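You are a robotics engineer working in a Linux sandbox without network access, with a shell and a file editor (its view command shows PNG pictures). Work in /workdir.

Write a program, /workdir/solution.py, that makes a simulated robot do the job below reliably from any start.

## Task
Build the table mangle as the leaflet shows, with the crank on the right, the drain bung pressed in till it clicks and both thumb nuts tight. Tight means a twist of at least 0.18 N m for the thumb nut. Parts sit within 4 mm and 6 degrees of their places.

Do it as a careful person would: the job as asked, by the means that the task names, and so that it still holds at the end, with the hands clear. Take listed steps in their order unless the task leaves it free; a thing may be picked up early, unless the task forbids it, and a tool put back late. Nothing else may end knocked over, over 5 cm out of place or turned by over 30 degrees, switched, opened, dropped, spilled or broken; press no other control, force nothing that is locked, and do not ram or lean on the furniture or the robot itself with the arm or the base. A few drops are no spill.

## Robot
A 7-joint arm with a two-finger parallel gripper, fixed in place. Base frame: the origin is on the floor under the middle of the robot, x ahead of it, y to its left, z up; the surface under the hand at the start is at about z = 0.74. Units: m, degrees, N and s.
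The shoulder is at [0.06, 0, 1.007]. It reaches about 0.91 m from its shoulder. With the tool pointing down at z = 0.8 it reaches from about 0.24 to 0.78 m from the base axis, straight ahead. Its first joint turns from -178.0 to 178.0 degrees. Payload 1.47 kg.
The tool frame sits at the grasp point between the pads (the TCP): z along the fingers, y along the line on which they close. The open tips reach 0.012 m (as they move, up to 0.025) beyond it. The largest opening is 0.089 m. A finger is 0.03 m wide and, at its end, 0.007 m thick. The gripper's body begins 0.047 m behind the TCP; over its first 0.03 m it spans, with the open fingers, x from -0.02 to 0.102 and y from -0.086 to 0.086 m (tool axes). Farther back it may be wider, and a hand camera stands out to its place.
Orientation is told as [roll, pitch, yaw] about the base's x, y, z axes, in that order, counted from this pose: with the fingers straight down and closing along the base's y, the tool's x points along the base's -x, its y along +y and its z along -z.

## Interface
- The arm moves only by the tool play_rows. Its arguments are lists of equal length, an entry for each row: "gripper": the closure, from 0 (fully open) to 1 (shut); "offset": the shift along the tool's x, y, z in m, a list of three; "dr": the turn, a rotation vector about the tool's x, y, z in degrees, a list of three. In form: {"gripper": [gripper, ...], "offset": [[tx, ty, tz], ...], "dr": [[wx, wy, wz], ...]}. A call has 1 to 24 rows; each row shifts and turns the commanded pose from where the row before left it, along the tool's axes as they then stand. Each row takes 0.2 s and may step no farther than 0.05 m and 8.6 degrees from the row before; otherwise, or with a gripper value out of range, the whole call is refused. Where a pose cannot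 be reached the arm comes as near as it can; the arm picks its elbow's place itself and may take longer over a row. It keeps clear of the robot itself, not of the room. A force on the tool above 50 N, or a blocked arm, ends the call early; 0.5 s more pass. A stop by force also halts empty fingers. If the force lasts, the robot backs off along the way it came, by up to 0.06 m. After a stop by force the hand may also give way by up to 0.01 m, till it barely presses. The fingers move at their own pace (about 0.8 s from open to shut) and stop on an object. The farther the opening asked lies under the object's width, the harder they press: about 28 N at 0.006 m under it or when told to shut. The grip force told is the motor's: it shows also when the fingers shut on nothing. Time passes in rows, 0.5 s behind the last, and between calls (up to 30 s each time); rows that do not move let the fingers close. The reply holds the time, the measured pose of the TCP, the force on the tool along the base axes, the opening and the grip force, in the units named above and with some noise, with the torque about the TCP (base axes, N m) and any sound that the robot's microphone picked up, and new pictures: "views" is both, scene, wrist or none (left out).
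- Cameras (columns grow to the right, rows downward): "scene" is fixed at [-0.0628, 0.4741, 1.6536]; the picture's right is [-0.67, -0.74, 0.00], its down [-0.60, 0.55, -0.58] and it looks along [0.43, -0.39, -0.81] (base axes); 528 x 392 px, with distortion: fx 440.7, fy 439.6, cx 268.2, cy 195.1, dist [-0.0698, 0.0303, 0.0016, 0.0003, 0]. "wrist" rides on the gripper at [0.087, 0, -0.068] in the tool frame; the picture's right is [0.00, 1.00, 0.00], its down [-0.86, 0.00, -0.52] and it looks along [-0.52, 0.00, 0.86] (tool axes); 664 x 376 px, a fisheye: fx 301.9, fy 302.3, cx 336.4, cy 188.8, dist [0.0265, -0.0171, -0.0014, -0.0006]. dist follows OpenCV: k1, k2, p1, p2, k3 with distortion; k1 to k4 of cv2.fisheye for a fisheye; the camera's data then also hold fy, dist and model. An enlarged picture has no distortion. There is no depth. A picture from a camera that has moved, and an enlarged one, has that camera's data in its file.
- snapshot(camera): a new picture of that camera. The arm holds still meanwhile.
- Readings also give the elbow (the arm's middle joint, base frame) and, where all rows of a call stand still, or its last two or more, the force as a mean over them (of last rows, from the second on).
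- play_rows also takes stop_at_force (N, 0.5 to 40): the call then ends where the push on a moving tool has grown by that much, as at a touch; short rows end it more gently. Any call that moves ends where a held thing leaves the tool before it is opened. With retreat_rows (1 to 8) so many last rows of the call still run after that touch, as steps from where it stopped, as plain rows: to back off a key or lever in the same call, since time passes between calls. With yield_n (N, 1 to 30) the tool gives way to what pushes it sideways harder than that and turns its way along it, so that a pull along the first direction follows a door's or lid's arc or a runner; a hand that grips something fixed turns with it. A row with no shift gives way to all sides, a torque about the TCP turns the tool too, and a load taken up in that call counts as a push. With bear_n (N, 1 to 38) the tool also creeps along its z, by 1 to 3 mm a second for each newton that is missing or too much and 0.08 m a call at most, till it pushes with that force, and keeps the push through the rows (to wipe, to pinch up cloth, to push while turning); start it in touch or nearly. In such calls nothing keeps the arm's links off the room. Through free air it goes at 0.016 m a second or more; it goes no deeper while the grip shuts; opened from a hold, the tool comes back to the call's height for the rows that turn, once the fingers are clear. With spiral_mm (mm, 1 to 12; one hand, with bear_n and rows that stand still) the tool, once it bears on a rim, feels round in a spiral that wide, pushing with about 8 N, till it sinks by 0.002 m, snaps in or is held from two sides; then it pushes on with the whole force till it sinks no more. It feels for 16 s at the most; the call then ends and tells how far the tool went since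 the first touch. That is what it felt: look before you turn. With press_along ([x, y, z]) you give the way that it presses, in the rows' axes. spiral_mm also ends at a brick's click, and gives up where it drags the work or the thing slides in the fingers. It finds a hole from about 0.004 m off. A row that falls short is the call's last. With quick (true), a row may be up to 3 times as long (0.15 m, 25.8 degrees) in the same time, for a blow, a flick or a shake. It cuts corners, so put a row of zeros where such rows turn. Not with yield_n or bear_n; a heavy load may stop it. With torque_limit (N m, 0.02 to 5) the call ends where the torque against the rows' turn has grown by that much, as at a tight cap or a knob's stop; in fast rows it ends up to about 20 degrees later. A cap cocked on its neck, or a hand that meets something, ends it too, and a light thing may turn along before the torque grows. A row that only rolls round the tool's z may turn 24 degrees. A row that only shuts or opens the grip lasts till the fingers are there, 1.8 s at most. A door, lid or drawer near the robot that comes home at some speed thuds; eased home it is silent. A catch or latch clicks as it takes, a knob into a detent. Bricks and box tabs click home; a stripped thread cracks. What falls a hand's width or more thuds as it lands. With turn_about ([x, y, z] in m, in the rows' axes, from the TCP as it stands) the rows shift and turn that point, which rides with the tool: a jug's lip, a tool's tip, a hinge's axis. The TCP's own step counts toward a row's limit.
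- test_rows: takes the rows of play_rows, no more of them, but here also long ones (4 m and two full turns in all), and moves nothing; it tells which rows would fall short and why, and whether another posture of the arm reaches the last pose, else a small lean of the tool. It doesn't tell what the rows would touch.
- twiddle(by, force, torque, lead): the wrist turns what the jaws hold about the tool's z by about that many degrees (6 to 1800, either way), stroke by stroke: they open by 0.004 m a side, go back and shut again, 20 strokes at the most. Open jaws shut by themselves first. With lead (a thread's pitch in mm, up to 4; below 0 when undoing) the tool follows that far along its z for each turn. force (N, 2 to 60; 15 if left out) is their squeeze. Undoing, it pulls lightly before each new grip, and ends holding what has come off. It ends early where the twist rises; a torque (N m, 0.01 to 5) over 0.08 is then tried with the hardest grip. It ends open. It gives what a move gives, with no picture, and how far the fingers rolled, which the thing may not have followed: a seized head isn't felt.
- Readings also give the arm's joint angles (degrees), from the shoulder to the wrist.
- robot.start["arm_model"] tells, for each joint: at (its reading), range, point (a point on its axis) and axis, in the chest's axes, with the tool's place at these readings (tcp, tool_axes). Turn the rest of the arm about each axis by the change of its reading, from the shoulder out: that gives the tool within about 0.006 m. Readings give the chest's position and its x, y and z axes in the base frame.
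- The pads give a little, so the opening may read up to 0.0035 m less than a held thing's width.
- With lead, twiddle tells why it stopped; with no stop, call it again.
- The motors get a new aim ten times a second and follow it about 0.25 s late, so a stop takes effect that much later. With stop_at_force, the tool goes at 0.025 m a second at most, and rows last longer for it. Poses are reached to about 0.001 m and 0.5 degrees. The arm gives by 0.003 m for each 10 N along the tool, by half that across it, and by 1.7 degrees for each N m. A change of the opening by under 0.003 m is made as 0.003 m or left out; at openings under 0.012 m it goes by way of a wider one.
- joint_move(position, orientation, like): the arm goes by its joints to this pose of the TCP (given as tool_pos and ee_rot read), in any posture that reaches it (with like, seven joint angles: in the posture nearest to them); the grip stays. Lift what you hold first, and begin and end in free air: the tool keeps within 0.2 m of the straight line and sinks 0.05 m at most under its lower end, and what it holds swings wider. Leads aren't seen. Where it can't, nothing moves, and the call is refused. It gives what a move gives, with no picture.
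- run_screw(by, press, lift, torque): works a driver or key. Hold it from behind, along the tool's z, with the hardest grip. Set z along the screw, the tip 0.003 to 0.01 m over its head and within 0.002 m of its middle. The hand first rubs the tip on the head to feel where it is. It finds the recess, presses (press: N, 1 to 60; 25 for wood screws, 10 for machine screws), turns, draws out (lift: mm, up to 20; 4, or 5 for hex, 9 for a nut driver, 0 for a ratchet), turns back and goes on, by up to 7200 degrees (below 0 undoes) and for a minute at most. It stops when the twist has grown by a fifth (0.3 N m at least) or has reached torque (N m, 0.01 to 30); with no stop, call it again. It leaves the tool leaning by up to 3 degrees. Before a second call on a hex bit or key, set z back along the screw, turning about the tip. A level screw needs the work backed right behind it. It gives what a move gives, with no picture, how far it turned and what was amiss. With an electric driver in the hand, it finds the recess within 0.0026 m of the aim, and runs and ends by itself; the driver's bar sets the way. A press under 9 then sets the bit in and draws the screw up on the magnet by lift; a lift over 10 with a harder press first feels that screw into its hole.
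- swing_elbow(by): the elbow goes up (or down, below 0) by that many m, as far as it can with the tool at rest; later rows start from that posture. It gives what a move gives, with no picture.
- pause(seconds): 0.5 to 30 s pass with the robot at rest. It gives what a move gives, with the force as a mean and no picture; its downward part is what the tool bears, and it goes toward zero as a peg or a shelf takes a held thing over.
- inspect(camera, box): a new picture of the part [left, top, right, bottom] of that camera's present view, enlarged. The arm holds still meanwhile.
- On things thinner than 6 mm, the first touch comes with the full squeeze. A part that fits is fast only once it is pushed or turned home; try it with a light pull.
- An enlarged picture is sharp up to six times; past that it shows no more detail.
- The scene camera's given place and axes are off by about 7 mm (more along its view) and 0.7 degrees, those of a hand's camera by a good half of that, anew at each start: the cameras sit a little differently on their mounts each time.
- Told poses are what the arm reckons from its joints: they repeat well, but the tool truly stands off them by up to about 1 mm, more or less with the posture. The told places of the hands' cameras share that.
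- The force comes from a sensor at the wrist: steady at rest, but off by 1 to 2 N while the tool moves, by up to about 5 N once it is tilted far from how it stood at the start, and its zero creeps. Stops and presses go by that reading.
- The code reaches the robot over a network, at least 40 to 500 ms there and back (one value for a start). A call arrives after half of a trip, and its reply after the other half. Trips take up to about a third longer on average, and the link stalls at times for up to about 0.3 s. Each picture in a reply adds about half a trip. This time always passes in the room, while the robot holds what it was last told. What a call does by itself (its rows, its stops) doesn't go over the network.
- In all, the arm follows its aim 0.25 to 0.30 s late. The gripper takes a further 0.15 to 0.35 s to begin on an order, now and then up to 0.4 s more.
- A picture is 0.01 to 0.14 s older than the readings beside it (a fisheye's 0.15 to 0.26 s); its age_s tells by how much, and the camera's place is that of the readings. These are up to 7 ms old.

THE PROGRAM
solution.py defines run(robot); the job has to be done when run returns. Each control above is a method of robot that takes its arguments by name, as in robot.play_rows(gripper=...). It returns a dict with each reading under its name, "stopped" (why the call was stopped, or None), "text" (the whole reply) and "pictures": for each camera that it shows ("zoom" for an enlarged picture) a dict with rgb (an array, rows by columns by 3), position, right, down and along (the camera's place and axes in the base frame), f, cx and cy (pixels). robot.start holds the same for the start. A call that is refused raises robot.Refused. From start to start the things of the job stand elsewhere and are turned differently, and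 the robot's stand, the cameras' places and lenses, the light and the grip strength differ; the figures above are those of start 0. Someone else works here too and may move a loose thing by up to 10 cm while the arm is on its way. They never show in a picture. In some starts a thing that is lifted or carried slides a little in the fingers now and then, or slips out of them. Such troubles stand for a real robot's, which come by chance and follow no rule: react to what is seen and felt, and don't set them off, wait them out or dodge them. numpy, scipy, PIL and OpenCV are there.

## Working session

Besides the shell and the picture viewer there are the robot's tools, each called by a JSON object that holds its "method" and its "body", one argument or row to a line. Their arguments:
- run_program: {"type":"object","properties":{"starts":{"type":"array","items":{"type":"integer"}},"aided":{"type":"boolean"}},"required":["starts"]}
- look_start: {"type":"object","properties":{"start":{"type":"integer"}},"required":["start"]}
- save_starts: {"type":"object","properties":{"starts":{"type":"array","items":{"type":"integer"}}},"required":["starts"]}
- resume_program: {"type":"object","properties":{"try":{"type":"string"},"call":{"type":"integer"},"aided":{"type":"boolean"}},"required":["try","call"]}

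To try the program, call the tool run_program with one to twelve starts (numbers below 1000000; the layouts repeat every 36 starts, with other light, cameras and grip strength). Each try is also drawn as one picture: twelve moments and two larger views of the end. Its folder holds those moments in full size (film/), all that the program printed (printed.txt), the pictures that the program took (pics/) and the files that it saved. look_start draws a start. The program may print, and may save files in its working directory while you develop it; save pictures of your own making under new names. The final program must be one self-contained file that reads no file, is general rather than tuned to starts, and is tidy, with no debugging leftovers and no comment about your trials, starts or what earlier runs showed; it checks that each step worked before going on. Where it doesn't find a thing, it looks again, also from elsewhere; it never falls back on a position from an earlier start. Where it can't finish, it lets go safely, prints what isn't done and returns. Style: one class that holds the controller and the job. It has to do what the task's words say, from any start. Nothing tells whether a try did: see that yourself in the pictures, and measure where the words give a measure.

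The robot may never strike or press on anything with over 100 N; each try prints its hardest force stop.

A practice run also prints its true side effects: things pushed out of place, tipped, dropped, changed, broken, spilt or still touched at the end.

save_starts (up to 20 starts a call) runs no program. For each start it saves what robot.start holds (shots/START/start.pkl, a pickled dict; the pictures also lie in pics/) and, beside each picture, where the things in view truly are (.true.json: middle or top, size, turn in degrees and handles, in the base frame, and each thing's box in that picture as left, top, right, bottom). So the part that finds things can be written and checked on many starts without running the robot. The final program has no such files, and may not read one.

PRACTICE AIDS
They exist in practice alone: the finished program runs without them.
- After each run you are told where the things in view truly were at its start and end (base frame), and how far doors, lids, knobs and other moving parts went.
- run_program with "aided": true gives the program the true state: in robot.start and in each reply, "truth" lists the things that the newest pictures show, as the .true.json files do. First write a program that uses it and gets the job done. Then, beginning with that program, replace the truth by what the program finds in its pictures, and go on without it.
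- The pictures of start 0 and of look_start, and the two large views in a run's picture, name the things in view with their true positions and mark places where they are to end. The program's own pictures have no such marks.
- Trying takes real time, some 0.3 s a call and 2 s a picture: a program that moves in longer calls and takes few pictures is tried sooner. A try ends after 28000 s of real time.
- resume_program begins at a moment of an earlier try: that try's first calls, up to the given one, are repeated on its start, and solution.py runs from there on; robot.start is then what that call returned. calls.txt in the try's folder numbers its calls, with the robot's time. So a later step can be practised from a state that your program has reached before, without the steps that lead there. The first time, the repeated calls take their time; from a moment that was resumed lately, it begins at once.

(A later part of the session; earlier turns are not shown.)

```bash
cd /workdir; cat src/b_models.py; cat src/h_log.py 2>/dev/null || cat dev/h_log.py
```

```text
# ---------------------------------------------------------------- the kit and the hand

SIDES = (-1, 1)
BOARD_HEIGHT = 749.0
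POST_X, POST_TOP, STUD_Y, STUD_TOP = 105.0, 171.0, 20.5, 195.0
DRAIN, SLOT_Y, CRANK_RADIUS = (55.0, -28.0), 57.9, 45.0
RAIL_TOP = 14.0


def frame_solids():
    solids = [block((-125, 125), (-60, 68), (0, 13))]
    post = ((11.45, 13), (28, 13), (28, POST_TOP), (13.45, POST_TOP), (11.45, POST_TOP - 3.2))
    for s in SIDES:
        solids += [np.array([(s * x, t * y, z) for x in (96, 114) for y, z in post]) for t in SIDES]
        solids += [block((s * 96, s * 114), (-11.45, 11.45), (13, 50)),
                   lathe(((POST_TOP, 3), (STUD_TOP - 1, 3), (STUD_TOP, 2)), at=(s * POST_X, s * STUD_Y, 0)),
                   block((-50, 50), (s * 45, s * 48), (13, 17)),
                   block((s * 90, s * 93), (-20, 20), (13, 17)),
                   block((s * 72, s * 86.3), (50, 54.6), (13, 40)),
                   block((s * 72, s * 86.3), (61.2, 66), (13, 40)),
                   block((s * 86.3, s * 90.7), (50, 66), (13, 37))]
    return solids


def drain_solids():
    return [lathe(((3.5, 5.5), (3.7, 5.5)), at=(*DRAIN, 0))]


def pan_solids():
    solids = [block((-88, 88), (-43, 43), (0, 3.5)), *drain_solids()]
    for s in SIDES:
        solids += [block((-88, 88), (s * 40.6, s * 43), (3.5, 20)),
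                   block((s * 85.6, s * 88), (-40.6, 40.6), (3.5, 20))]
    return solids


def bung_solids():
    return [lathe(((4, 8.5), (24, 8.5), (26, 7))), lathe(((0, 2.5), (1, 4), (2.5, 4.8), (4, 5)))]


def flanges(foot, top):
    """The four lips by which a slider embraces the posts."""
    outline = ((12.5, foot), (12.5, top), (9.55, top), (9.55, foot + 3), (11, foot))
    return [np.array([(s * x, t * y, z) for y in (10.95, 15.4) for x, z in outline])
            for s in SIDES for t in SIDES]


def bearing_solids():
    base = ((9, 0), (10.95, 2.5), (10.95, 14))
    cheek = ((5.5, 14), (10.95, 14), (10.95, 26), (9, 26), (5.5, 21))
    return ([np.array([(x, s * y, z) for x in (-12.5, 12.5) for s in SIDES for y, z in base])]
            + [np.array([(x, s * y, z) for x in (-12.5, 12.5) for y, z in cheek]) for s in SIDES]
            + flanges(0, 26))


def block_solids():
    return [block((-12.4, 12.4), (-10.95, 10.95), (5.8, 24)), block((-8.8, 8.8), (-9, 9), (0, 5.8)),
            lathe(((24, 3.95), (31, 3.95), (33, 2.75)))] + flanges(5.8, 24)


def roller_body():
    return lathe(((-85, 20), (-83, 22), (83, 22), (85, 20)), "x")


def crank_roller_solids():
    return [roller_body(), lathe(((-91, 12), (91, 12)), "x"), lathe(((-116, 5), (134, 5)), "x")]


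def crank_solids():
    return [block((134, 138), (-7.6, 52), (-8, 8)), lathe(((138, 7), (171, 7)), "x", at=(0, CRANK_RADIUS, 0))]


def plain_roller_solids():
    return [roller_body(), lathe(((-94, 13), (-92, 15), (92, 15), (94, 13)), "x"),
            lathe(((-114, 11), (114, 11)), "x")]


def spring_solids():
    bend = [(1.3 * np.cos(a), 6.4 + 1.3 * np.sin(a)) for a in np.radians(range(0, 91, 18))]
    return [lathe([(2.2 - h, r) for h, r in bend] + [(19.6 + h, r) for h, r in bend])]


def bar_solids():
    return [block((-120, 120), (-28, 28), (0, 12))] + [
        lathe(((12, 3.75), (12.2, 3.75)), at=(s * POST_X, s * STUD_Y, 0)) for s in SIDES]


def nut_solids():
    return [lathe(((5, 14.55), (16, 14.55))), lathe(((0.2, 7.9), (5, 7.9))),
            lathe(((16, 3.15), (16.2, 3.15))), lathe(((0, 4.1), (0.2, 4.1)))]


def crank_room_solids():
    """Where the crank and the hand that lowers it need the board free."""
    return [block((125, 180), (-25, 85), (0, 80))]


def guard_solids():
    return [block((-85, 85), (-2.5, 2.5), (0, 60))]


def rail_solids():
    """The two strips on the board between which the guard stands at first."""
    return [block((-60, 60), (s * 3, s * 11), (0, RAIL_TOP)) for s in SIDES]


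def kit():
    """What is known of each kind of part.

    size, core: of its painted body and its middle. period: the turn about its z that leaves it the same (0: any).
    rests: the ways it can lie, the usual one first. slack: how much higher and more tilted it may lie.
    flip: a half turn that leaves it looking nearly the same. mark: what then tells its ends apart.
    holds: where a large one can be held, across which way (none: any) and how wide it is there.
    lost_at: where one of them got out of hand.
    """
    def kind(solids, paint, count, size, period, rests, slack=(0, 0, 0)):
        model = model_of(solids, 0.7 if max(size) < 40 else 2)
        rests = [resting(model, rest) for rest in rests]
        return Record(model=model, paint=paint, count=count, size=np.array(size), period=period, rests=rests,
                      core=model.middle, slack=slack, small=max(size) < 40, flip=None, lost_at=None)

    def rolled(first, last, step):
        return [spin("x", angle) for angle in range(first, last, step)]

    upright, on_side, on_end, upturned = np.eye(4), spin("x", 90), spin("y", 90), spin("x", 180)
    leaning = rolled(-90, 0, 45) + rolled(45, 91, 45)
    kinds = {
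        "pan": kind(pan_solids(), "steel", 1, (176, 86, 20), 360, [upright, *leaning], (2, 2, 2)),
        "bung": kind(bung_solids(), "black", 1, (17, 17, 26), 0, [upright, on_end, upturned]),
        "bearing": kind(bearing_solids(), "gold", 2, (25, 28, 26), 180, [upright, on_end, on_side, upturned]),
        "crank roller": kind(crank_roller_solids() + crank_solids(), "cream", 1, (170, 44, 44), 360,
                             rolled(-19, 341, 36), (6, 8, 2)),
        "plain roller": kind(plain_roller_solids(), "slate", 1, (170, 44, 44), 180, [upright], (7, 0, 2)),
        "block": kind(block_solids(), "black", 2, (25, 28, 30), 180, [upright, on_end, on_side, upturned]),
        "spring": kind(spring_solids(), "wire", 2, (16, 16, 21), 0, [upright, on_end]),
        "bar": kind(bar_solids(), "copper", 1, (240, 56, 12), 180, [upright, *leaning], (9, 3, 4)),
        "nut": kind(nut_solids(), "gold", 2, (29, 29, 16), 0, [upright, upturned, on_end]),
        "guard": kind(guard_solids(), "blue", 1, (170, 5, 60), 180, rolled(0, 180, 30), (2, 5, 1))}
    for name, entry in kinds.items():
        entry.name = name
    kinds["crank roller"].core = np.zeros(3)
    along, across, upward = np.eye(3)
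    holds = {"pan": [((0, 26, -26, 55, -55), [0], [10], across, 86), ((0, 45, -45), (-41.8, 41.8), [13], across, 2.5),
                     ((-86.8, 86.8), [0], [13], along, 2.5)],
             "crank roller": [((0, 26, -26, 55), [0], [0], np.zeros(3), 44)],
             "plain roller": [((0, 26, -26, 55, -55), [0], [0], np.zeros(3), 44)],
             "bar": [(range(-90, 91, 30), [0], [6], across, 56), (range(-90, 91, 45), (-14, 14), [6], upward, 12)],
             "guard": [((0, 35, -35, 70, -70), [0], [45], across, 5)]}
    for name, rows in holds.items():
        kinds[name].holds = [(point, way, width) for *places, way, width in rows for point in block(*places)]
    kinds["pan"].flip, kinds["pan"].mark = spin("z", 180), model_of(drain_solids(), 0.7)
    kinds["bung"].flip, kinds["bung"].mark = shift(z=28) @ upturned, kinds["bung"].model
    return kinds


def righted(kind, pose):
    """Of the poses that look alike, the one with the part's y level or its z upward."""
    if kind.name == "plain roller":
        return pose @ spin("x", np.degrees(np.arctan2(-pose[2, 1], pose[2, 2])))
    if kind.period == 0:
        pose = pose @ spin("z", np.degrees(np.arctan2(pose[2, 1], pose[2, 0])))
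    if kind.name in ("guard", "spring") and pose[2, 2] < 0:
        return pose @ shift(z=2 * kind.model.middle[2]) @ spin("y", 180)
    return pose


FULL_OPENING = 88.8


def link_angle(gap):
    """The fingers swing on 55 mm links; this is their angle from the tool's z, in radians."""
    return np.arcsin(gap / 110 - 0.149)


def tip_reach(gap):
    """How far the finger tips stand beyond the TCP."""
    return 55 * np.cos(link_angle(gap)) - 30


@lru_cache(maxsize=None)
def fingers_model(gap):
    half, tip, angle = gap / 2, tip_reach(gap), link_angle(gap) + 0.42
    knuckle = (35 + 60 * np.sin(angle), 60 * np.cos(angle) - 97)
    inner = ((half + 2, tip - 42), (half + 17, tip - 42), (12, -80), (30, -80))
    outer = ((half + 8, tip - 40), (half + 16, tip - 40), knuckle, (46, -98), (36, -98))
    solids = []
    for s in SIDES:
        solids += [block((-15, 15), (s * half, s * (half + 7)), (tip - 42, tip)),
                   block((-15, 15), (s * (half + 7), s * (half + 13.5)), (tip - 42, tip - 11)),
                   np.array([(x, s * y, z) for x in (-15, 15) for y, z in inner]),
                   np.array([(x, s * y, z) for x in (-7, 7) for y, z in outer])]
    return model_of(solids, 3)


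@lru_cache(maxsize=None)
def hand_model():
    """The gripper's body, the camera on its strut, the box across from it and the wrist."""
    return model_of([np.vstack([block((-20, 32), (-51, 51), [-47]), block((-37, 37), (-50, 50), [-155])]),
                     block((74, 112), (-15, 15), (-100, -58)),
                     np.vstack([block((84, 92), (-6, 6), (-96, -80)), block((26, 34), (-6, 6), (-142, -124))]),
                     block((-57, -28), (-19, 19), (-125, -81)),
                     lathe(((-290, 50), (-155, 50)), sides=12)], 3)


def forearm_solids():
    return [lathe(((-260, 70), (30, 70), (55, 40)), sides=12)]


def neighbour_solids():
    """The leaflet behind the board, the basket at its left end and the shelf overhead."""
    return [np.vstack([block((-212, 212), (191, 340), [-9]), block((-212, 212), (331, 345), [280])]),
            block((-680, -418), (-190, 230), (-9, 85)), block((-500, 500), (0, 345), (710, 740))]

import pickle, time, traceback, sys
def fmt(T): return '[%s | %s]'%(' '.join('%.1f'%x for x in T[:3,3]),' '.join('%.1f'%x for x in turn_of(T)))
class Dev(MangleBuilder):
    top=0; npic=0; t_pick=0; path=0; slid=None
    def log(self,*a): print('%5.0f'%self.reply['time'],*a,file=self.out,flush=True)
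    def F(self,T): return fmt(inv(self.frame)@T)
    def read(self,reply):
        p=getattr(self,'tool',None); super().read(reply)
        if p is not None:
            if getattr(self,'held',None): self.top=max(self.top,lowest_point([(self.held.kind.model,self.tool@self.held.in_hand)])-749)
            self.path+=norm((p-self.tool)[:3,3])
            extra=[l for l in reply['text'].split('\n') if l.split(':')[0] not in ('time','tool_pos','ee_rot','ft_force','torque','finger_gap','grip_force','joint angles','elbow','chest position','chest axes','mean force',"joints allow a turn about the tool's z of",'stops so far','fingers rolled','strokes','hardest press of base, trunk or arm so far') and 'as much as was asked' not in l]
            if extra: self.log('   ROBOT',' / '.join(extra)[:200],self.frame is not None and self.F(self.tool),reply['joint angles'])
    def picture(self,point,radius):
        v=super().picture(point,radius); self.npic+=1; v.n=self.npic
        for t in self.robot.last.get('truth') or []:
            for p in self.parts:
                c=np.array(t['centre'])*1000;P=self.tool@p.in_hand if p is self.held else p.pose
                if p.kind.name in TRUE and p.kind.name in t['name'] and norm(c-P[:3,3])<60: self.log('      true',t['name'],((c-apply(P,p.kind.model.middle))@self.frame[:3,:3]).round(1),{k:w for k,w in t.items() if k not in('name','box','size')})
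        self.shots.append(dict(n=self.npic,pose=v.pose,tool=self.tool,gap=self.gap,frame=self.frame,held=self.held and (self.held.kind.name,self.held.in_hand),parts=[(p.kind.name,p.pose,p.placed) for p in self.parts if p is not self.held]))
        return v
    def check_load(self):
        if self.held and self.gap<self.held.width-4: self.log('  SLIP',self.held.kind.name,'after %.1f s, %.0f mm'%(self.reply['time']-self.t_pick,self.path),self.F(self.tool@self.held.in_hand),'call',self.robot.n)
        super().check_load()
    def play(self,*a,**k):
        r=super().play(*a,**k)
        if 'bear_n' in k: self.log('   bear',k['bear_n'],self.force,self.F(self.tool),self.reply['joint angles'])
        return r
    def sink(self,depth,*a,**k):
        r=super().sink(depth,*a,**k); self.log('   sink %.1f left %.1f'%(depth,r),'F',self.force,self.held and self.F(self.tool@self.held.in_hand) or ''); return r
    def settle(self,goal,*a):
        t=self.reply['time'];super().settle(goal,*a)
        if norm(goal[:2,3]-self.tool[:2,3])>0.8: self.log('   settle',(goal[:3,3]-self.tool[:3,3]).round(1),round(self.reply['time']-t))
    def plan(self,*a,**k):
        t=time.time();p=super().plan(*a,**k)
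        self.log('  plan',p and ('cost %.1f lift %.1f take %s grip %s'%(p.cost,p.lift,self.F(p.take),fmt(p.grip.pose))),'%.1fs'%(time.time()-t)); return p
    def plan_move(self,part,grips):
        t=time.time();p=super().plan_move(part,grips); self.log('  move aside',self.F(part.pose),'->',p and (self.F(p.put),'tool',self.F(p.take@p.grip.pose)),'%.1fs'%(time.time()-t)); return p
    def plan_push(self,part):
        t=time.time();p=super().plan_push(part); self.log('  PUSH aside',self.F(part.pose),p and ('tool',self.F(p[0]),(p[1]@self.frame[:3,:3]).round()),'%.1fs'%(time.time()-t)); return p
    def plan_press(self,part):
        t=time.time();p=super().plan_press(part); self.log('  PRESS aside',self.F(part.pose),p and ('tool',self.F(p[0])),'%.1fs'%(time.time()-t)); return p
    def lift_elbow(self):
        e=self.reply['elbow'];super().lift_elbow()
        if e!=self.reply['elbow']: self.log('   elbow',e,self.reply['elbow'],self.reply['joint angles'])
    def sight(self,*a,**k):
        f=super().sight(*a,**k); self.last=f; return f
    def rise(self,*h):
        if self.held and self.picking: self.t_pick=self.reply['time']; self.path=0; self.top=0; self.picking=False
        super().rise(*h)
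    picking=False
    def pick(self,plan):
        self.picking=True; self.doom=None
        super().pick(plan); self.log('  picked pic',self.npic,'merit %.2f firm %.2f'%(self.last.merit,self.last.firm),'moved',fmt(inv(plan.take)@plan.part.pose),'gap %.1f'%self.gap,'F',self.force,'grip',self.reply['grip_force'])
        name=plan.part.kind.name
        if self.fresh and hasattr(plan,'seat') and self.rng.random()<DROPS.get(name,DROPS.get('*',0)):
            self.doom=self.rng.uniform(*DOOM or (40,{'bung':200,'guard':400,'crank roller':850}.get(name,650))); self.fresh=False
    def set_opening(self,o):
        if self.opening<o and self.t_pick: self.log('   carried %.1f s %.0f mm top %.0f'%(self.reply['time']-self.t_pick,self.path,self.top)); self.t_pick=0
        super().set_opening(o)
    def check_hold(self,view):
        h=self.held.in_hand;f=super().check_hold(view);m=shift(*self.held.kind.model.middle)
        d=inv(self.tool)@f.pose
        self.log('   hold',self.held.kind.name,'pic',view.n,'%.2f'%f.support,f.count,((d@m)[:3,3]-(h@m)[:3,3]).round(1),turn_of(d@inv(h)).round(1)); return f
    def check_frame(self,view,*a):
        F=self.frame;f=super().check_frame(view,*a); self.log('   frame %.2f'%f.support,f.count,fmt(inv(F)@f.pose)); return f
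    def tell_ends(self,part):
        super().tell_ends(part); self.log('  ends pic',self.npic,self.F(part.pose))
    def forget(self,part):
        if part and not part.placed: self.log('  FORGET',part.kind.name,self.F(part.pose),'pic',self.npic,'merit %.2f firm %.2f'%(self.last.merit,self.last.firm))
        super().forget(part)
    def sight_seat(self,kind,seat):
        f=super().sight_seat(kind,seat)
        self.log('  seat',kind.name,'pic',self.npic,'merit %.2f sup %.2f n %d off %.1f'%(f.merit,f.support,f.count,f.off),self.F(f.pose))
        if self.quick: f.merit=1; f.off=0; f.pose=self.frame@shift(z=7)@seat
        self.quick=False
        return f
    quick=False
    def tighten(self):
        if QUICK: self.set_opening(43); self.quick=True; return
        super().tighten(); self.log('  tight',self.F(self.tool),self.reply['text'][-300:].replace('\n',' / '))
    def crank_angle(self,r):
        a=super().crank_angle(r); self.log('  crank %.1f'%a,'pic',self.npic); return a
    def match(self,kind,spot,turn,views,fallen):
        f=super().match(kind,spot,turn,views,fallen)
        if fallen and f.merit>0.3: self.log('    match',kind.name,'%.2f sup %.2f n %d'%(f.merit,f.support,f.count),self.F(f.pose),'pics',[v.n for v in views])
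        return f
    doom=None
    def move(self,*poses,**k):
        if self.held and self.doom is not None:
            d=self.path; last=self.aim
            for i,p in enumerate(poses):
                d+=norm((p-last)[:3,3]); last=p
                if d>self.doom:
                    self.doom=None; o=self.opening; self.play(*poses[:max(i-1,0)] or [self.aim],pace=k.get('pace',45))
                    self.opening=min(self.gap+6,88.8); self.play(*poses[max(i-1,0):i+2],pace=k.get('pace',45)); self.play(still=1); self.log('  FORCED')
                    self.set_opening(max(o-6,0)); self.check_load(); return self.move(*poses[i+1:] or poses[-1:],**k)
        super().move(*poses,**k)
    def take_stock(self,views,kinds,*a,**k):
        t=time.time();n=len(self.parts);super().take_stock(views,kinds,*a,**k)
        self.log('  stock',a,k,[p.kind.name+self.F(p.pose) for p in self.parts[n:]] if n else len(self.parts),'missing',[k.name for k in kinds if self.missing(k)],'%.1fs'%(time.time()-t))
    def survey(self):
        if RESUME:
            S=pickle.load(open('/workdir/runs/%s/state_%d.pkl'%RESUME,'rb')); self.robot.n=S.pop('n')
            self.parts=[Record(**dict(p,kind=self.kinds[p['kind']])) for p in S.pop('parts')]; self.__dict__.update(S)
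            self.stands=[(self.kinds[n].model,p) for n,p in S['stands']]
            if not self.rails: self.rails=[(model_of(rail_solids(),2),shift(*(g.pose-self.frame)[:2,3])@self.frame) for g in self.loose(self.kinds['guard'])]
        else: super().survey(); self.log('frame',fmt(self.frame),'camera',fmt(self.camera))
    def steps(self): return super().steps()[RESUME[1] if RESUME else 0:LAST]
    def persist(self,step,args):
        i=[s[1:] for s in MangleBuilder.steps(self)].index((step,args))
        names={id(k.model):n for n,k in self.kinds.items()}
        pickle.dump(dict(n=self.robot.n,parts=[dict(p.__dict__,kind=p.kind.name,views=[]) for p in self.parts],stands=[(names[id(m)],p) for m,p in self.stands],**{k:getattr(self,k) for k in ('frame','wide','camera','opening','aim','heard','rails')}),open('state_%d.pkl'%i,'wb'))
        self.log('==',i,step.__name__,args,'call',self.robot.n,'real %.0f'%(time.time()-self.t0))
        self.fresh=True
        super().persist(step,args)
class Counted:
    def __init__(self,robot): self.r=robot; self.n=0; self.start=robot.start; self.Refused=robot.Refused
    def __getattr__(self,name):
        def call(**k):
            self.n+=1; self.last=getattr(self.r,name)(**k); return self.last
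        return call
def run(robot):
    import builtins,resource; cv2.setNumThreads(1)
    robot=Counted(robot)
    if RESUME: robot.start=dict(robot.start,pictures=pickle.load(open('/workdir/shots/0/start.pkl','rb'))['pictures'])
    b=Dev(robot); b.shots=[]; b.t0=time.time(); b.rng=np.random.default_rng(); b.out=open('log.txt','w'); import os; b.log(os.getcwd())
    def say(*a,**k):
        if k: return builtins.print(*a,**k)
        b.log('SAY',*a,'pic',b.npic,'call',robot.n)
        if not str(a[0]).startswith('Trouble'): builtins.print(*a)
    globals()['print']=say
    try: b.build()
    except Exception: traceback.print_exc(file=sys.stdout); traceback.print_exc(file=b.out)
    pickle.dump(b.shots,open('shots.pkl','wb')); b.log('mem',resource.getrusage(resource.RUSAGE_SELF).ru_maxrss//1024,'cpu %.0f'%time.process_time()); b.out.close()
TRUE=(); RESUME=None; LAST=99; QUICK=False; DROPS={}; DOOM=None
```

```bash
cd /workdir; cat src/d_arm.py; cat dev/sum.sh dev/resume.sh dev/build.sh
```

```text
# ---------------------------------------------------------------- the arm's postures and ways

SHOULDER = np.array([60.0, 0.0, 1007.0])
UPPER_ARM, FOREARM = 297.7, 351.2
CAMERA_PLACE, CAMERA_AXIS = np.array([87.0, 0.0, -68.0]), np.array([-0.518, 0.0, 0.855])
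READY_PLACE, READY_JOINTS = (330, 0, 1060), (0, -32, 0, 130, 0, 82, 0)


def posture(tool):
    """The wrist's place (from the shoulder), bend and roll, and the forearm's way, with the elbow up."""
    along = tool[:3, 2]
    flange = tool[:3, 3] - 247 * along - SHOULDER
    forearm = unit(flange * [1, 1, 0] - 100 * UP)
    for _ in range(5):
        outward = unit(forearm - (forearm @ along) * along)
        wrist = flange - 76 * outward
        span = norm(wrist)
        fold = np.arccos(np.clip((span ** 2 + FOREARM ** 2 - UPPER_ARM ** 2) / (2 * span * FOREARM), -1, 1))
        pitch = np.arcsin(wrist[2] / span) - fold - np.radians(12.75)
        forearm = np.cos(pitch) * unit(wrist * [1, 1, 0]) + np.sin(pitch) * UP
    return wrist, angle_between(forearm, along), angle_between(outward, tool[:3, 0]), forearm


def swivel(wrist, direction):
    """How far a direction points to the side of the upright plane through the shoulder and the wrist."""
    return np.degrees(np.arcsin(unit(direction) @ unit(np.cross(wrist, UP))))


def forearm_poses(tool):
    """The forearm with the elbow up, and with it swung out behind a hand that leans sideways."""
    wrist, _, _, forearm = posture(tool)
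    return [shift(*SHOULDER + wrist) @ twist(angle * unit(wrist)) @ twist(swing(UP, forearm))
            for angle in (0, 1.2 * swivel(wrist, -tool[:3, 2]))]


def strain(tool):
    """0 for a tool pose that the arm takes with ease, 1 at the edge of what it can take."""
    wrist, bend, roll, _ = posture(tool)
    span, out = norm(wrist), wrist @ unit(tool[:3, 3] * [1, 1, 0])
    return max(0, (span - 590) / 52, (200 - span) / 55, (170 - out) / 90,
               (roll - 100) / 60, (35 - bend) / 22, (bend - 135) / 30)


def effort(tool):
    """The cost of working at a tool pose; the fingers had best close on a level line, and lean little sideways."""
    return (10 * max(strain(tool), strain(shift(z=40) @ tool)) ** 4 + 6 * abs(tool[2, 1])
            + (swivel(tool[:3, 3], tool[:3, 2]) / 45) ** 2)


def way_out(tool):
    """The direction in which the fingers come off a part: as near to upward as their pads allow."""
    return unit(UP - tool[2, 1] * tool[:3, 1])


def within_reach(tool):
    """The tool pose, drawn toward the robot as far as the arm's length needs."""
    while norm(posture(tool)[0]) > 642 and norm(tool[:2, 3]) > 400:
        tool = shift(*-4 * unit(tool[:3, 3] * [1, 1, 0])) @ tool
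    return tool


def hand_at(heading, lean=0.0):
    """Fingers down, the camera toward the heading; a positive lean lowers the camera."""
    return spin("z", heading) @ spin("y", lean) @ FINGERS_DOWN


def blend(start, goal, count):
    """Poses from start to goal that turn the hand the way round that the wrist allows."""
    leans = [swing(-UP, pose[:3, 2]) for pose in (start, goal)]
    headings = [bearing_of((twist(-lean) @ pose)[:3, 0]) for lean, pose in zip(leans, (start, goal))]
    azimuths = [bearing_of(pose[:3, 3]) for pose in (start, goal)]
    headings = [azimuth + wrap(heading - azimuth) for heading, azimuth in zip(headings, azimuths)]
    ends = np.array([[*pose[:3, 3], *lean, heading] for pose, lean, heading in zip((start, goal), leans, headings)])
    return [shift(*row[:3]) @ twist(row[3:6]) @ hand_at(row[6]) for row in np.linspace(*ends, count)]


def grip_of(at, heading, lean, width, play, cost=0.0):
    """A way to hold a part: the middle of the finger tips at a point, opening by play a side."""
    pose = shift(*at) @ hand_at(heading, lean) @ shift(z=-tip_reach(width))
    return Record(pose=pose, width=width, play=play, cost=cost + abs(lean) / 5)


def hover_over(kind, pose, grip, height):
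    """The tool pose on the way to a grip at which the finger tips are that high over the part."""
    tool = pose @ grip.pose
    up = way_out(tool)
    depth = extent(kind.model, pose, up)[1] - extent(fingers_model(round(grip.width)), tool, up)[0]
    return shift(*(depth + height) * up) @ tool


def twins(kind, pose):
    """The poses that a part's symmetry makes equal to this one."""
    return [pose @ spin("z", turn) for turn in range(0, 360, kind.period or 15)]


def levelled(kind, pose):
    """The pose turned the least way that lets the part rest on the board."""
    upward = max([*pose[:3, :3].T, *-pose[:3, :3].T], key=lambda axis: axis[2])
    if "roller" in kind.name:
        upward = unit(UP - pose[2, 0] * pose[:3, 0])
    return twist(swing(upward, UP)) @ pose


def above_board(grip, pose):
    """Whether the hand stays off the board while it opens round a part that rests there."""
    models = (hand_model(), fingers_model(round(grip.width)), fingers_model(round(min(grip.width + 16, FULL_OPENING))))
    return lowest_point([(model, pose) for model in models]) > 1.2


def is_firm(kind, grip):
    """Whether the pads meet a part where it is as wide as the grip expects."""
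    x, y, z = apply(inv(grip.pose), kind.model.skin).T
    between = y[(abs(x) < 14) & (z < tip_reach(grip.width) - 2)]
    return len(between) > 0 and np.ptp(between) > grip.width - 1.5


def small_grips(kind, pose):
    """Grips on a small part at a level pose; the steeply leaning ones tip it over toward upright."""
    middle, axis = apply(pose, kind.model.middle), pose[:3, 2]
    if abs(axis[2]) < 0.7:
        headings = bearing_of(axis) + np.arange(0, 360, 180 if kind.name == "spring" else 90)
    else:
        headings = bearing_of(pose[:3, 0]) + np.arange(0, 360, 90 if kind.period else 30)
    leans = [(lean, 0) for lean in (0, 8, -8, 16, -16, 28, -28, 42, -42)]
    leans += [(35, -90), (-55, 90), (25, -75), (-50, 75), (-25, 75), (50, -75)] * (kind.name != "bung")
    for heading, (lean, turn) in product(headings, leans):
        hand = hand_at(heading, lean)
        tipped = twist(-turn * hand[:3, 1])
        rest = resting(kind.model, tipped @ pose)
        width = np.ptp(extent(kind.model, pose, hand[:3, 1]))
        if turn and rest[2, 2] < axis[2] + 0.5:
            continue
        aside = unit(tipped[2, :3] * [1, 1, 0]) if turn else hand[:3, 0]
        for back, up in product((0, 2, 4, 6) if turn else (0, 6, -6, 11, -11), (-4, -1, 1, 3, 5)):
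            cost = (abs(back) + up) / 3 + 4 * abs(axis @ hand[:3, 1]) + 3 * (up > 3) + abs(lean + turn) / 5 * bool(turn)
            grip = grip_of(middle + up * UP + back * aside, heading, lean, width, 3, cost)
            grip.pose, grip.rest, grip.tips = inv(pose) @ grip.pose, rest, bool(turn)
            if is_firm(kind, grip):
                yield grip


def large_grips(kind, pose):
    """Grips on a large part at a level pose, at those of its holds whose width lies about level."""
    rest = resting(kind.model, pose)
    for (point, across, width), end, lean in product(kind.holds, SIDES, range(-60, 61, 15)):
        way = pose[:3, :3] @ across if any(across) else np.cross(pose[:3, 0], UP)
        slants = product([0], (8, 3, -2)) if any(across) else product((0, 15, -15, 28, -28), (10, 3))
        for roll, depth in slants if abs(way[2]) < 0.5 else ():
            grip = grip_of(apply(pose, point), bearing_of(end * way) + 90, lean, width,
                           min(2 if roll else 4, (FULL_OPENING - width) / 2), norm(point - kind.core) / 10 - depth / 3)
            grip.pose = spin("x", roll) @ inv(pose) @ grip.pose @ shift(z=depth)
            grip.rest, grip.tips = rest, False
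            yield grip


def moving_grips(kind, pose):
    """Grips for setting a part down elsewhere, each with the rest it then has; those that tip it come first."""
    grips = (small_grips if kind.small else large_grips)(kind, levelled(kind, pose))
    return sorted((grip for grip in grips if above_board(grip, grip.rest @ grip.pose)),
                  key=lambda grip: (not grip.tips, grip.cost))


def onward_grips(kind, rest, grips):
    """Some ways to take on a part that was let go at a rest: by the given grips if they suit it, else by tipping it."""
    level = resting(kind.model, levelled(kind, rest))
    turned = [Record(pose=twin @ grip.pose, width=grip.width) for grip in grips for twin in twins(kind, np.eye(4))]
    for choices, count in ((turned, 2), ((grip for grip in moving_grips(kind, level) if grip.tips), 4)):
        suited = [Record(pose=inv(rest) @ level @ grip.pose, width=grip.width) for grip in choices
                  if abs((level @ grip.pose)[2, 1]) < 0.1 and above_board(grip, level @ grip.pose)]
        if suited:
            return suited[:count]
    return []
#!/bin/bash
# usage: sum.sh NNN : troubles of a batch
cd /workdir; for d in runs/$1*; do echo "--- $d $(tail -1 $d/log.txt)"; grep 'SAY\|SLIP\|leant\|aside\|Error\|ROBOT [^h]' $d/log.txt | grep -v "slipped out\|ROBOT stopped: the push\|ROBOT touch" | cut -c1-${2:-150} | head -${3:-14}; done
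#!/bin/bash
# usage: resume.sh RUN STEP [LAST]; builds solution.py to go on from that step, prints the call
cd /workdir; dev/build.sh h_log.py; d=$(basename $(ls -d runs/$1*|head -1))
echo "RESUME=('$d',$2); LAST=${3:-99}" >> solution.py; grep "== $2 " runs/$d/log.txt; echo $d
#!/bin/bash
# usage: build.sh harness.py  (no argument: the final program)
cd /workdir; cat src/[a-y]_*.py > dev/core.py
if [ -n "$1" ]; then cat dev/core.py dev/$1 > solution.py; else cat dev/core.py src/z_run.py > solution.py; fi
python3 -m py_compile solution.py && python3 -m pyflakes solution.py 2>/dev/null | head; wc -l solution.py
```

```bash
cd /workdir; for r in 034_start39 035_start39 033_start43; do echo "---- $r"; sed -n '/== 1 /,/== 2 /p' runs/$r/log.txt | grep -v "match\|stock" | cut -c1-200 | head -48; done
```

```text
---- 034_start39
  202 == 1 fit_bung () call 84 real 213
  209   ends pic 26 [-150.5 -151.6 8.2 | -35.8 84.7 35.8]
  209   plan None 0.1s
  209   move aside [-150.5 -151.6 8.2 | -35.8 84.7 35.8] -> ('[-72.5 121.5 8.5 | -12.4 89.4 12.4]', 'tool', '[-141.4 -142.3 29.2 | 165.8 70.1 0.0]') 2.7s
  220    sink 16.7 left 0.0 F [ 0.5 -0.2  0.5] 
  224   picked pic 27 merit 1.04 firm 0.77 moved [0.2 0.6 0.2 | 0.3 0.0 -0.0] gap 16.4 F [0.4 0.2 0.4] grip 19.9
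  230    hold bung pic 28 0.81 172 [-0.  -0.6 -0.3] [ 0.  -0.   0.1]
  240    sink 21.0 left 7.5 F [0.1 0.4 0.4] [-72.2 121.7 8.8 | -12.6 89.3 12.3]
  240    carried 16.8 s 338 mm top 31
  262   FORGET bung [-72.5 121.5 8.5 | -12.4 89.4 12.4] pic 31 merit 1.04 firm 0.77
  273   ends pic 33 [-72.2 120.4 7.9 | -118.5 -17.0 -118.5]
  273   plan cost 18.7 lift 2.2 take [-72.2 120.4 7.9 | -118.5 -17.0 -118.5] grip [20.6 0.0 34.5 | 172.6 0.0 -51.1] 0.6s
  290    sink 18.2 left 0.0 F [0.6 0.3 0.3] 
  294   picked pic 34 merit 0.72 firm 0.76 moved [-0.0 -0.5 0.5 | -0.4 -0.0 -0.0] gap 16.8 F [0.7 0.4 0.4] grip 17.7
  296    ROBOT out of reach, approached as far as the arm can: row 1 [-38.2 130.3 58.2 | 17.1 -122.1 9.3] [24.2, 48.4, 18.2, 87.4, 39.2, 75.9, -132.2]
  296    elbow [0.3508, 0.0119, 1.0691] [0.283, 0.118, 1.1641] [24.2, 48.4, 18.2, 87.4, 39.2, 75.9, -132.2]
  301    hold bung pic 35 0.80 216 [ 0.  -0.3  0. ] [-0. -0.  0.]
  301    frame 1.00 91 [0.9 -1.0 -0.6 | 0.0 0.0 -0.0]
  305    sink 4.5 left 0.0 F [-0.5 -1.1  5.9] [54.6 -27.7 18.0 | -0.3 0.2 120.3]
  305    carried 11.7 s 207 mm top 31
  312    frame 0.62 739 [-0.9 0.1 -0.0 | 0.0 0.0 0.0]
  312   seat bung pic 36 merit 0.04 sup 0.24 n 214 off 3.7 [58.1 -26.3 13.2 | -0.1 -0.1 0.1]
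  312 SAY Trouble: the bung is not in its place. pic 36 call 137
  323    frame 0.63 808 [0.0 0.0 0.0 | 0.0 0.0 0.0]
  323   seat bung pic 37 merit 0.03 sup 0.19 n 216 off 4.1 [58.3 -25.8 13.1 | 0.1 -0.0 -0.8]
  388   FORGET bung [56.3 -27.2 26.3 | 125.0 -4.9 125.0] pic 44 merit 0.20 firm 0.33
  400   ends pic 46 [56.5 -27.4 26.0 | 125.5 -3.9 125.5]
  400   plan None 0.2s
  400   move aside [56.5 -27.4 26.0 | 125.5 -3.9 125.5] -> None 4.6s
  400   DRAG aside [56.5 -27.4 26.0 | 125.5 -3.9 125.5] tool [60.5 -23.0 60.6 | 40.7 150.2 -9.0] [-39.  23.   0.]
  415    sink 20.0 left 8.2 F [0.2 0.1 0.7] 
  419    bear 4 [ 0.7 -3.6  6.3] [23.9 1.2 46.7 | 41.0 149.9 -8.9] [26.9, 23.7, 35.2, 120.8, -34.1, 64.2, -20.9]
  424   FORGET bung [29.3 -11.5 26.0 | 125.5 -3.9 125.5] pic 46 merit 0.60 firm 0.62
  424 SAY Trouble: the bung was hemmed in. pic 46 call 169
  438    frame 0.72 922 [0.0 -0.1 0.0 | 0.0 0.0 0.0]
  438   seat bung pic 47 merit 0.04 sup 0.22 n 178 off 4.7 [56.9 -23.6 12.6 | -0.2 0.1 -0.7]
  476   FORGET bung [53.9 -28.2 26.2 | 125.0 -5.0 125.0] pic 54 merit 0.57 firm 0.70
  488   ends pic 56 [54.2 -28.2 26.3 | 125.0 -4.8 125.0]
  488   plan None 0.1s
  488   move aside [54.2 -28.2 26.3 | 125.0 -4.8 125.0] -> None 5.3s
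  488   DRAG aside [54.2 -28.2 26.3 | 125.0 -4.8 125.0] tool [58.2 -24.0 60.9 | 40.7 150.2 -9.0] [-39.  23.   0.]
  504    sink 20.0 left 8.2 F [0.5 0.  0.9] 
  508    bear 4 [ 0.2 -0.8  2. ] [19.4 -1.0 46.6 | 40.6 150.1 -8.7] [20.6, 25.7, 42.7, 120.9, -37.4, 65.9, -18.3]
  512   FORGET bung [27.0 -12.3 26.3 | 125.0 -4.8 125.0] pic 56 merit 0.56 firm 0.68
  512 SAY Trouble: the bung was hemmed in. pic 56 call 202
  526    frame 0.74 923 [-0.1 -0.1 0.1 | 0.0 0.0 0.0]
  526   seat bung pic 57 merit 0.05 sup 0.20 n 217 off 3.7 [57.3 -25.0 13.1 | 0.1 -0.1 -0.7]
  589   FORGET bung [52.6 -25.4 26.7 | 126.1 -2.7 126.1] pic 64 merit 0.54 firm 0.67
---- 035_start39
  202 == 1 fit_bung () call 84 real 0
  206       true drip pan [0.5 0.5 0.2] {'centre': [0.304, 0.347, 0.773], 'yaw': -45.0, 'tilt': 0, 'foot_top_z': [0.763, 0.783]}
  206       true drain bung [ 0.8  0.6 -0.8] {'centre': [0.104, 0.345, 0.757], 'yaw': 91.0, 'tilt': 90, 'foot_top_z': [0.747, 0.767]}
  209       true drip pan [0.5 0.5 0.2] {'centre': [0.304, 0.347, 0.773], 'yaw': -45.0, 'tilt': 0, 'foot_top_z': [0.763, 0.783]}
  209       true drain bung [ 0.8  0.6 -0.8] {'centre': [0.104, 0.345, 0.757], 'yaw': 91.0, 'tilt': 90, 'foot_top_z': [0.747, 0.767]}
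  209   ends pic 2 [-150.3 -151.8 8.2 | -35.9 84.7 35.9]
  209   plan None 0.0s
  209   move aside [-150.3 -151.8 8.2 | -35.9 84.7 35.9] -> ('[-72.5 121.4 8.5 | -12.6 89.4 12.6]', 'tool', '[-141.2 -142.4 29.2 | 165.7 70.3 0.0]') 0.8s
  216       true drip pan [0.5 0.5 0.2] {'centre': [0.304, 0.347, 0.773], 'yaw': -45.0, 'tilt': 0, 'foot_top_z': [0.763, 0.783]}
  216       true drain bung [ 0.6  0.7 -0.6] {'centre': [0.104, 0.345, 0.757], 'yaw': 91.0, 'tilt': 90, 'foot_top_z': [0.747, 0.767]}
  222    sink 17.0 left 0.0 F [ 0.8 -0.3  0.5] 
  225   picked pic 3 merit 1.04 firm 0.76 moved [0.2 0.8 0.3 | 0.5 0.0 -0.0] gap 16.8 F [ 0.6 -0.4  0. ] grip 19.6
  230       true drip pan [0.5 0.5 0.2] {'centre': [0.304, 0.347, 0.773], 'yaw': -45.0, 'tilt': 0, 'foot_top_z': [0.763, 0.783]}
  230       true drain bung [0.3 0.5 0. ] {'centre': [0.35, 0.477, 0.783], 'yaw': 61.0, 'tilt': 90, 'foot_top_z': [0.772, 0.793]}
  230    hold bung pic 4 0.80 178 [-0.  -0.5 -0.3] [ 0.  -0.   0.1]
  237    sink 21.0 left 6.5 F [ 0.5 -0.4  1.1] [-72.1 121.6 8.7 | -12.6 89.4 12.5]
  237    carried 13.1 s 335 mm top 30
  249       true drip pan [0.5 0.5 0.2] {'centre': [0.304, 0.347, 0.773], 'yaw': -45.0, 'tilt': 0, 'foot_top_z': [0.763, 0.783]}
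  249       true drain bung [ 1.1 -1.2  0.1] {'centre': [0.349, 0.476, 0.758], 'yaw': 61.0, 'tilt': 90, 'foot_top_z': [0.748, 0.767]}
  254       true drip pan [0.5 0.5 0.2] {'centre': [0.304, 0.347, 0.773], 'yaw': -45.0, 'tilt': 0, 'foot_top_z': [0.763, 0.783]}
  254       true drain bung [ 1.1 -1.2  0.1] {'centre': [0.349, 0.476, 0.758], 'yaw': 61.0, 'tilt': 90, 'foot_top_z': [0.748, 0.767]}
  259       true drip pan [0.5 0.5 0.2] {'centre': [0.304, 0.347, 0.773], 'yaw': -45.0, 'tilt': 0, 'foot_top_z': [0.763, 0.783]}
  259       true drain bung [ 1.1 -1.2  0.1] {'centre': [0.349, 0.476, 0.758], 'yaw': 61.0, 'tilt': 90, 'foot_top_z': [0.748, 0.767]}
  259   FORGET bung [-72.5 121.4 8.5 | -12.6 89.4 12.6] pic 7 merit 1.04 firm 0.76
  266       true drip pan [0.5 0.5 0.2] {'centre': [0.304, 0.347, 0.773], 'yaw': -45.0, 'tilt': 0, 'foot_top_z': [0.763, 0.783]}
  266       true drain bung [0.6 0.2 0.1] {'centre': [0.349, 0.476, 0.758], 'yaw': 61.0, 'tilt': 90, 'foot_top_z': [0.748, 0.767]}
  269       true drip pan [0.5 0.5 0.2] {'centre': [0.304, 0.347, 0.773], 'yaw': -45.0, 'tilt': 0, 'foot_top_z': [0.763, 0.783]}
  269       true drain bung [0.6 0.2 0.1] {'centre': [0.349, 0.476, 0.758], 'yaw': 61.0, 'tilt': 90, 'foot_top_z': [0.748, 0.767]}
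  269   ends pic 9 [-71.8 119.8 8.3 | -118.4 -17.2 -118.4]
  269   plan cost 18.7 lift 2.2 take [-71.8 119.8 8.3 | -118.4 -17.2 -118.4] grip [20.6 0.0 34.5 | 172.6 0.0 -51.1] 0.3s
  275       true drip pan [0.5 0.5 0.2] {'centre': [0.304, 0.347, 0.773], 'yaw': -45.0, 'tilt': 0, 'foot_top_z': [0.763, 0.783]}
  275       true drain bung [0.4 0.3 0.3] {'centre': [0.349, 0.476, 0.758], 'yaw': 61.0, 'tilt': 90, 'foot_top_z': [0.748, 0.767]}
  278    sink 17.5 left 0.0 F [0.5 0.5 0.5] 
  282   picked pic 10 merit 0.76 firm 0.79 moved [-0.1 -0.4 0.2 | -0.3 -0.0 -0.0] gap 16.8 F [0.5 0.2 0.4] grip 17.9
  284    ROBOT out of reach, approached as far as the arm can: row 1 [-39.8 129.9 59.7 | 17.7 -122.1 9.7] [27.4, 47.9, 14.1, 86.8, 41.7, 77.7, -133.5]
  284    elbow [0.35, 0.0141, 1.074] [0.2771, 0.127, 1.166] [27.4, 47.9, 14.1, 86.8, 41.7, 77.7, -133.5]
  290       true drip pan [0.5 0.5 0.2] {'centre': [0.304, 0.347, 0.773], 'yaw': -45.0, 'tilt': 0, 'foot_top_z': [0.763, 0.783]}
  290       true drain bung [ 0.6  0.1 -0.3] {'centre': [0.323, 0.287, 0.792], 'yaw': 65.0, 'tilt': 0, 'foot_top_z': [0.779, 0.805]}
  290    hold bung pic 11 0.82 214 [ 0.1 -0.3  0.1] [-0. -0.  0.]
  290    frame 1.00 86 [0.6 -1.2 -0.6 | 0.0 0.0 -0.0]
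  300    sink 4.7 left 0.0 F [0.4 0.3 2.1] [55.0 -27.4 16.0 | -0.4 -0.0 120.1]
  300    carried 18.9 s 218 mm top 31
  307       true drip pan [0.5 1.  0.8] {'centre': [0.304, 0.346, 0.773], 'yaw': -45.0, 'tilt': 0, 'foot_top_z': [0.763, 0.783]}
  307       true drain bung [1.1 0.9 3.3] {'centre': [0.324, 0.287, 0.778], 'yaw': 64.0, 'tilt': 0, 'foot_top_z': [0.765, 0.79]}
  307    frame 0.67 768 [-0.5 -0.1 -0.0 | 0.0 0.0 0.0]
  307   seat bung pic 12 merit 1.06 sup 0.85 n 214 off 3.3 [55.1 -30.9 13.2 | 0.0 -0.0 0.9]
  326    sink 9.0 left 5.0 F [0.6 0.  0.7] 
  329    bear 15 [-2.5  -2.62 14.61] [47.5 -21.7 65.7 | 54.1 171.6 0.3] [54.2, 1.5, -5.5, 143.8, 0.1, 34.6, -51.7]
---- 033_start43
  268 == 1 fit_bung () call 147 real 347
  275   ends pic 35 [-73.8 -116.8 7.9 | -92.7 50.4 92.7]
  275   plan None 0.0s
  275   move aside [-73.8 -116.8 7.9 | -92.7 50.4 92.7] -> [-230.5 -46.1 8.5 | 102.2 40.2 -102.2] grip [-20.8 0.0 13.0 | -69.3 69.3 -69.3] 1.4s
  284    sink 15.9 left 0.0 F [ 0.  -0.1  0.2] 
  287   picked pic 36 merit 1.06 firm 0.73 moved [0.1 -0.2 -0.1 | 0.3 0.0 -0.0] gap 25.6 F [ 0.1 -0.1  0. ] grip 27.5
  292    hold bung pic 37 0.89 199 [-0.   0.5 -0.6] [ 0.  -0.  -0.1] alt 0.89/0.89 [-0.7  0.6  0.1] [  0. -19.  -0.]
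  298    sink 21.0 left 7.2 F [-0.1 -0.1  0.6] [-230.0 -46.0 8.8 | 102.5 40.1 -102.2]
  298    carried 11.6 s 224 mm top 30
  313   FORGET bung [-230.5 -46.1 8.5 | 102.2 40.2 -102.2] pic 40 merit 1.06 firm 0.73
  322   ends pic 42 [-229.1 -45.5 8.3 | 33.5 -85.4 33.5]
  322   plan cost 20.5 lift 2.2 take [-229.1 -45.5 8.3 | 33.5 -85.4 33.5] grip [20.6 0.0 34.5 | 172.6 0.0 -51.1] 0.3s
  335    sink 18.2 left 0.0 F [ 0.1  0.5 -3. ] 
  338   picked pic 43 merit 0.82 firm 0.86 moved [-0.0 0.1 2.5 | 0.3 0.0 0.0] gap 16.8 F [ 0.3  0.3 -3.3] grip 19.1
  348    hold bung pic 44 0.67 180 [1.7 0.6 0.3] [-0.  12.8  0. ] alt 0.48/0.67 [1.7 0.6 0.3] [-0. 13.  0.]
  348    frame 1.00 68 [1.1 -0.8 -0.2 | 0.0 0.0 -0.0]
  351    sink 4.4 left 0.0 F [0.4 0.4 3.8] [54.8 -26.7 16.6 | -0.1 -0.4 119.7]
  351    carried 13.9 s 684 mm top 135
  358    frame 0.66 755 [0.1 -0.4 0.1 | 0.0 0.0 0.0]
  358   seat bung pic 45 merit 0.07 sup 0.22 n 178 off 4.8 [55.6 -22.3 12.9 | 0.2 0.2 -0.0]
  358 SAY Trouble: the bung is not in its place. pic 45 call 196
  371    frame 0.70 777 [0.6 -0.4 0.0 | 0.0 0.0 0.0]
  371   seat bung pic 46 merit 0.09 sup 0.26 n 214 off 4.2 [51.8 -24.8 13.3 | 0.1 0.0 0.9]
  404   FORGET bung [51.1 -29.9 26.2 | -58.8 -75.4 -58.8] pic 53 merit 0.80 firm 0.76
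  415   ends pic 55 [50.9 -30.6 25.2 | -58.4 -75.6 -58.4]
  415   plan None 0.0s
  415   move aside [50.9 -30.6 25.2 | -58.4 -75.6 -58.4] -> [72.5 121.6 8.5 | -12.0 -89.4 -12.0] grip [24.6 -0.0 25.3 | -0.0 -132.0 -0.0] 2.5s
  428    sink 16.7 left 0.0 F [0.8 0.3 1.2] 
  431   picked pic 56 merit 0.75 firm 0.75 moved [0.2 -0.5 1.0 | -0.2 -0.0 -0.0] gap 16.8 F [1.  0.3 1.1] grip 16.5
  435    hold bung pic 57 0.77 222 [-0.1  0.2 -0.1] [0.1 0.  0.1] alt 0.77/0.77 [ 0.   0.2 -0.3] [0. 0. 0.]
  439    sink 21.0 left 7.1 F [ 1.1  0.2 -0.6] [72.2 121.5 8.3 | -12.1 -89.6 -12.2]
  439    carried 9.1 s 192 mm top 48
  454   FORGET bung [72.5 121.6 8.5 | -12.0 -89.4 -12.0] pic 60 merit 0.75 firm 0.75
  464   ends pic 62 [72.5 121.4 8.7 | -12.5 -89.4 -12.5]
  464   plan cost 18.0 lift 2.2 take [72.5 121.4 8.7 | -12.5 -89.4 -12.5] grip [20.6 0.0 34.5 | 172.6 0.0 -51.1] 0.3s
  472    sink 18.7 left 0.0 F [ 1.2  0.2 -1.1] 
  476   picked pic 63 merit 0.88 firm 0.77 moved [-0.2 -0.3 0.6 | 0.5 0.0 0.0] gap 16.8 F [ 1.1  0.2 -1.7] grip 16.7
  483    hold bung pic 64 0.79 229 [ 0.3 -0.   0.5] [ 0. -0. -0.] alt 0.79/0.77 [0.3 0.  0.5] [ 0. -1. -0.]
  483    frame 1.00 67 [0.5 -0.4 -0.5 | 0.0 0.0 0.0]
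  485    sink 5.2 left 0.0 F [1.1 0.5 2.2] [55.0 -27.0 15.4 | -0.1 0.0 119.9]
  485    carried 10.6 s 313 mm top 127
  492    frame 0.61 758 [-0.2 0.5 -0.3 | 0.0 0.0 0.0]
  492   seat bung pic 65 merit 1.08 sup 0.84 n 214 off 2.2 [55.5 -29.3 13.3 | 0.1 -0.1 1.1]
  509    sink 9.0 left 4.4 F [ 0.1 -0.4  0.7] 
  511    bear 15 [-3.07 -1.82 14.19] [48.6 -21.0 65.8 | 54.3 171.5 0.3] [-93.9, 36.3, 90.3, 142.9, -50.8, 50.2, -20.6]
  514    ROBOT heard: snap [48.1 -21.0 64.7 | 54.1 171.3 0.3] [-93.4, 36.1, 89.9, 142.8, -50.9, 50.1, -20.5]
  514    bear 25 [-7.24 -2.88 23.98] [48.1 -21.0 64.7 | 54.1 171.3 0.3] [-93.4, 36.1, 89.9, 142.8, -50.9, 50.1, -20.5]
  519    frame 0.79 602 [-0.2 0.3 0.1 | 0.0 0.0 -0.0]
```

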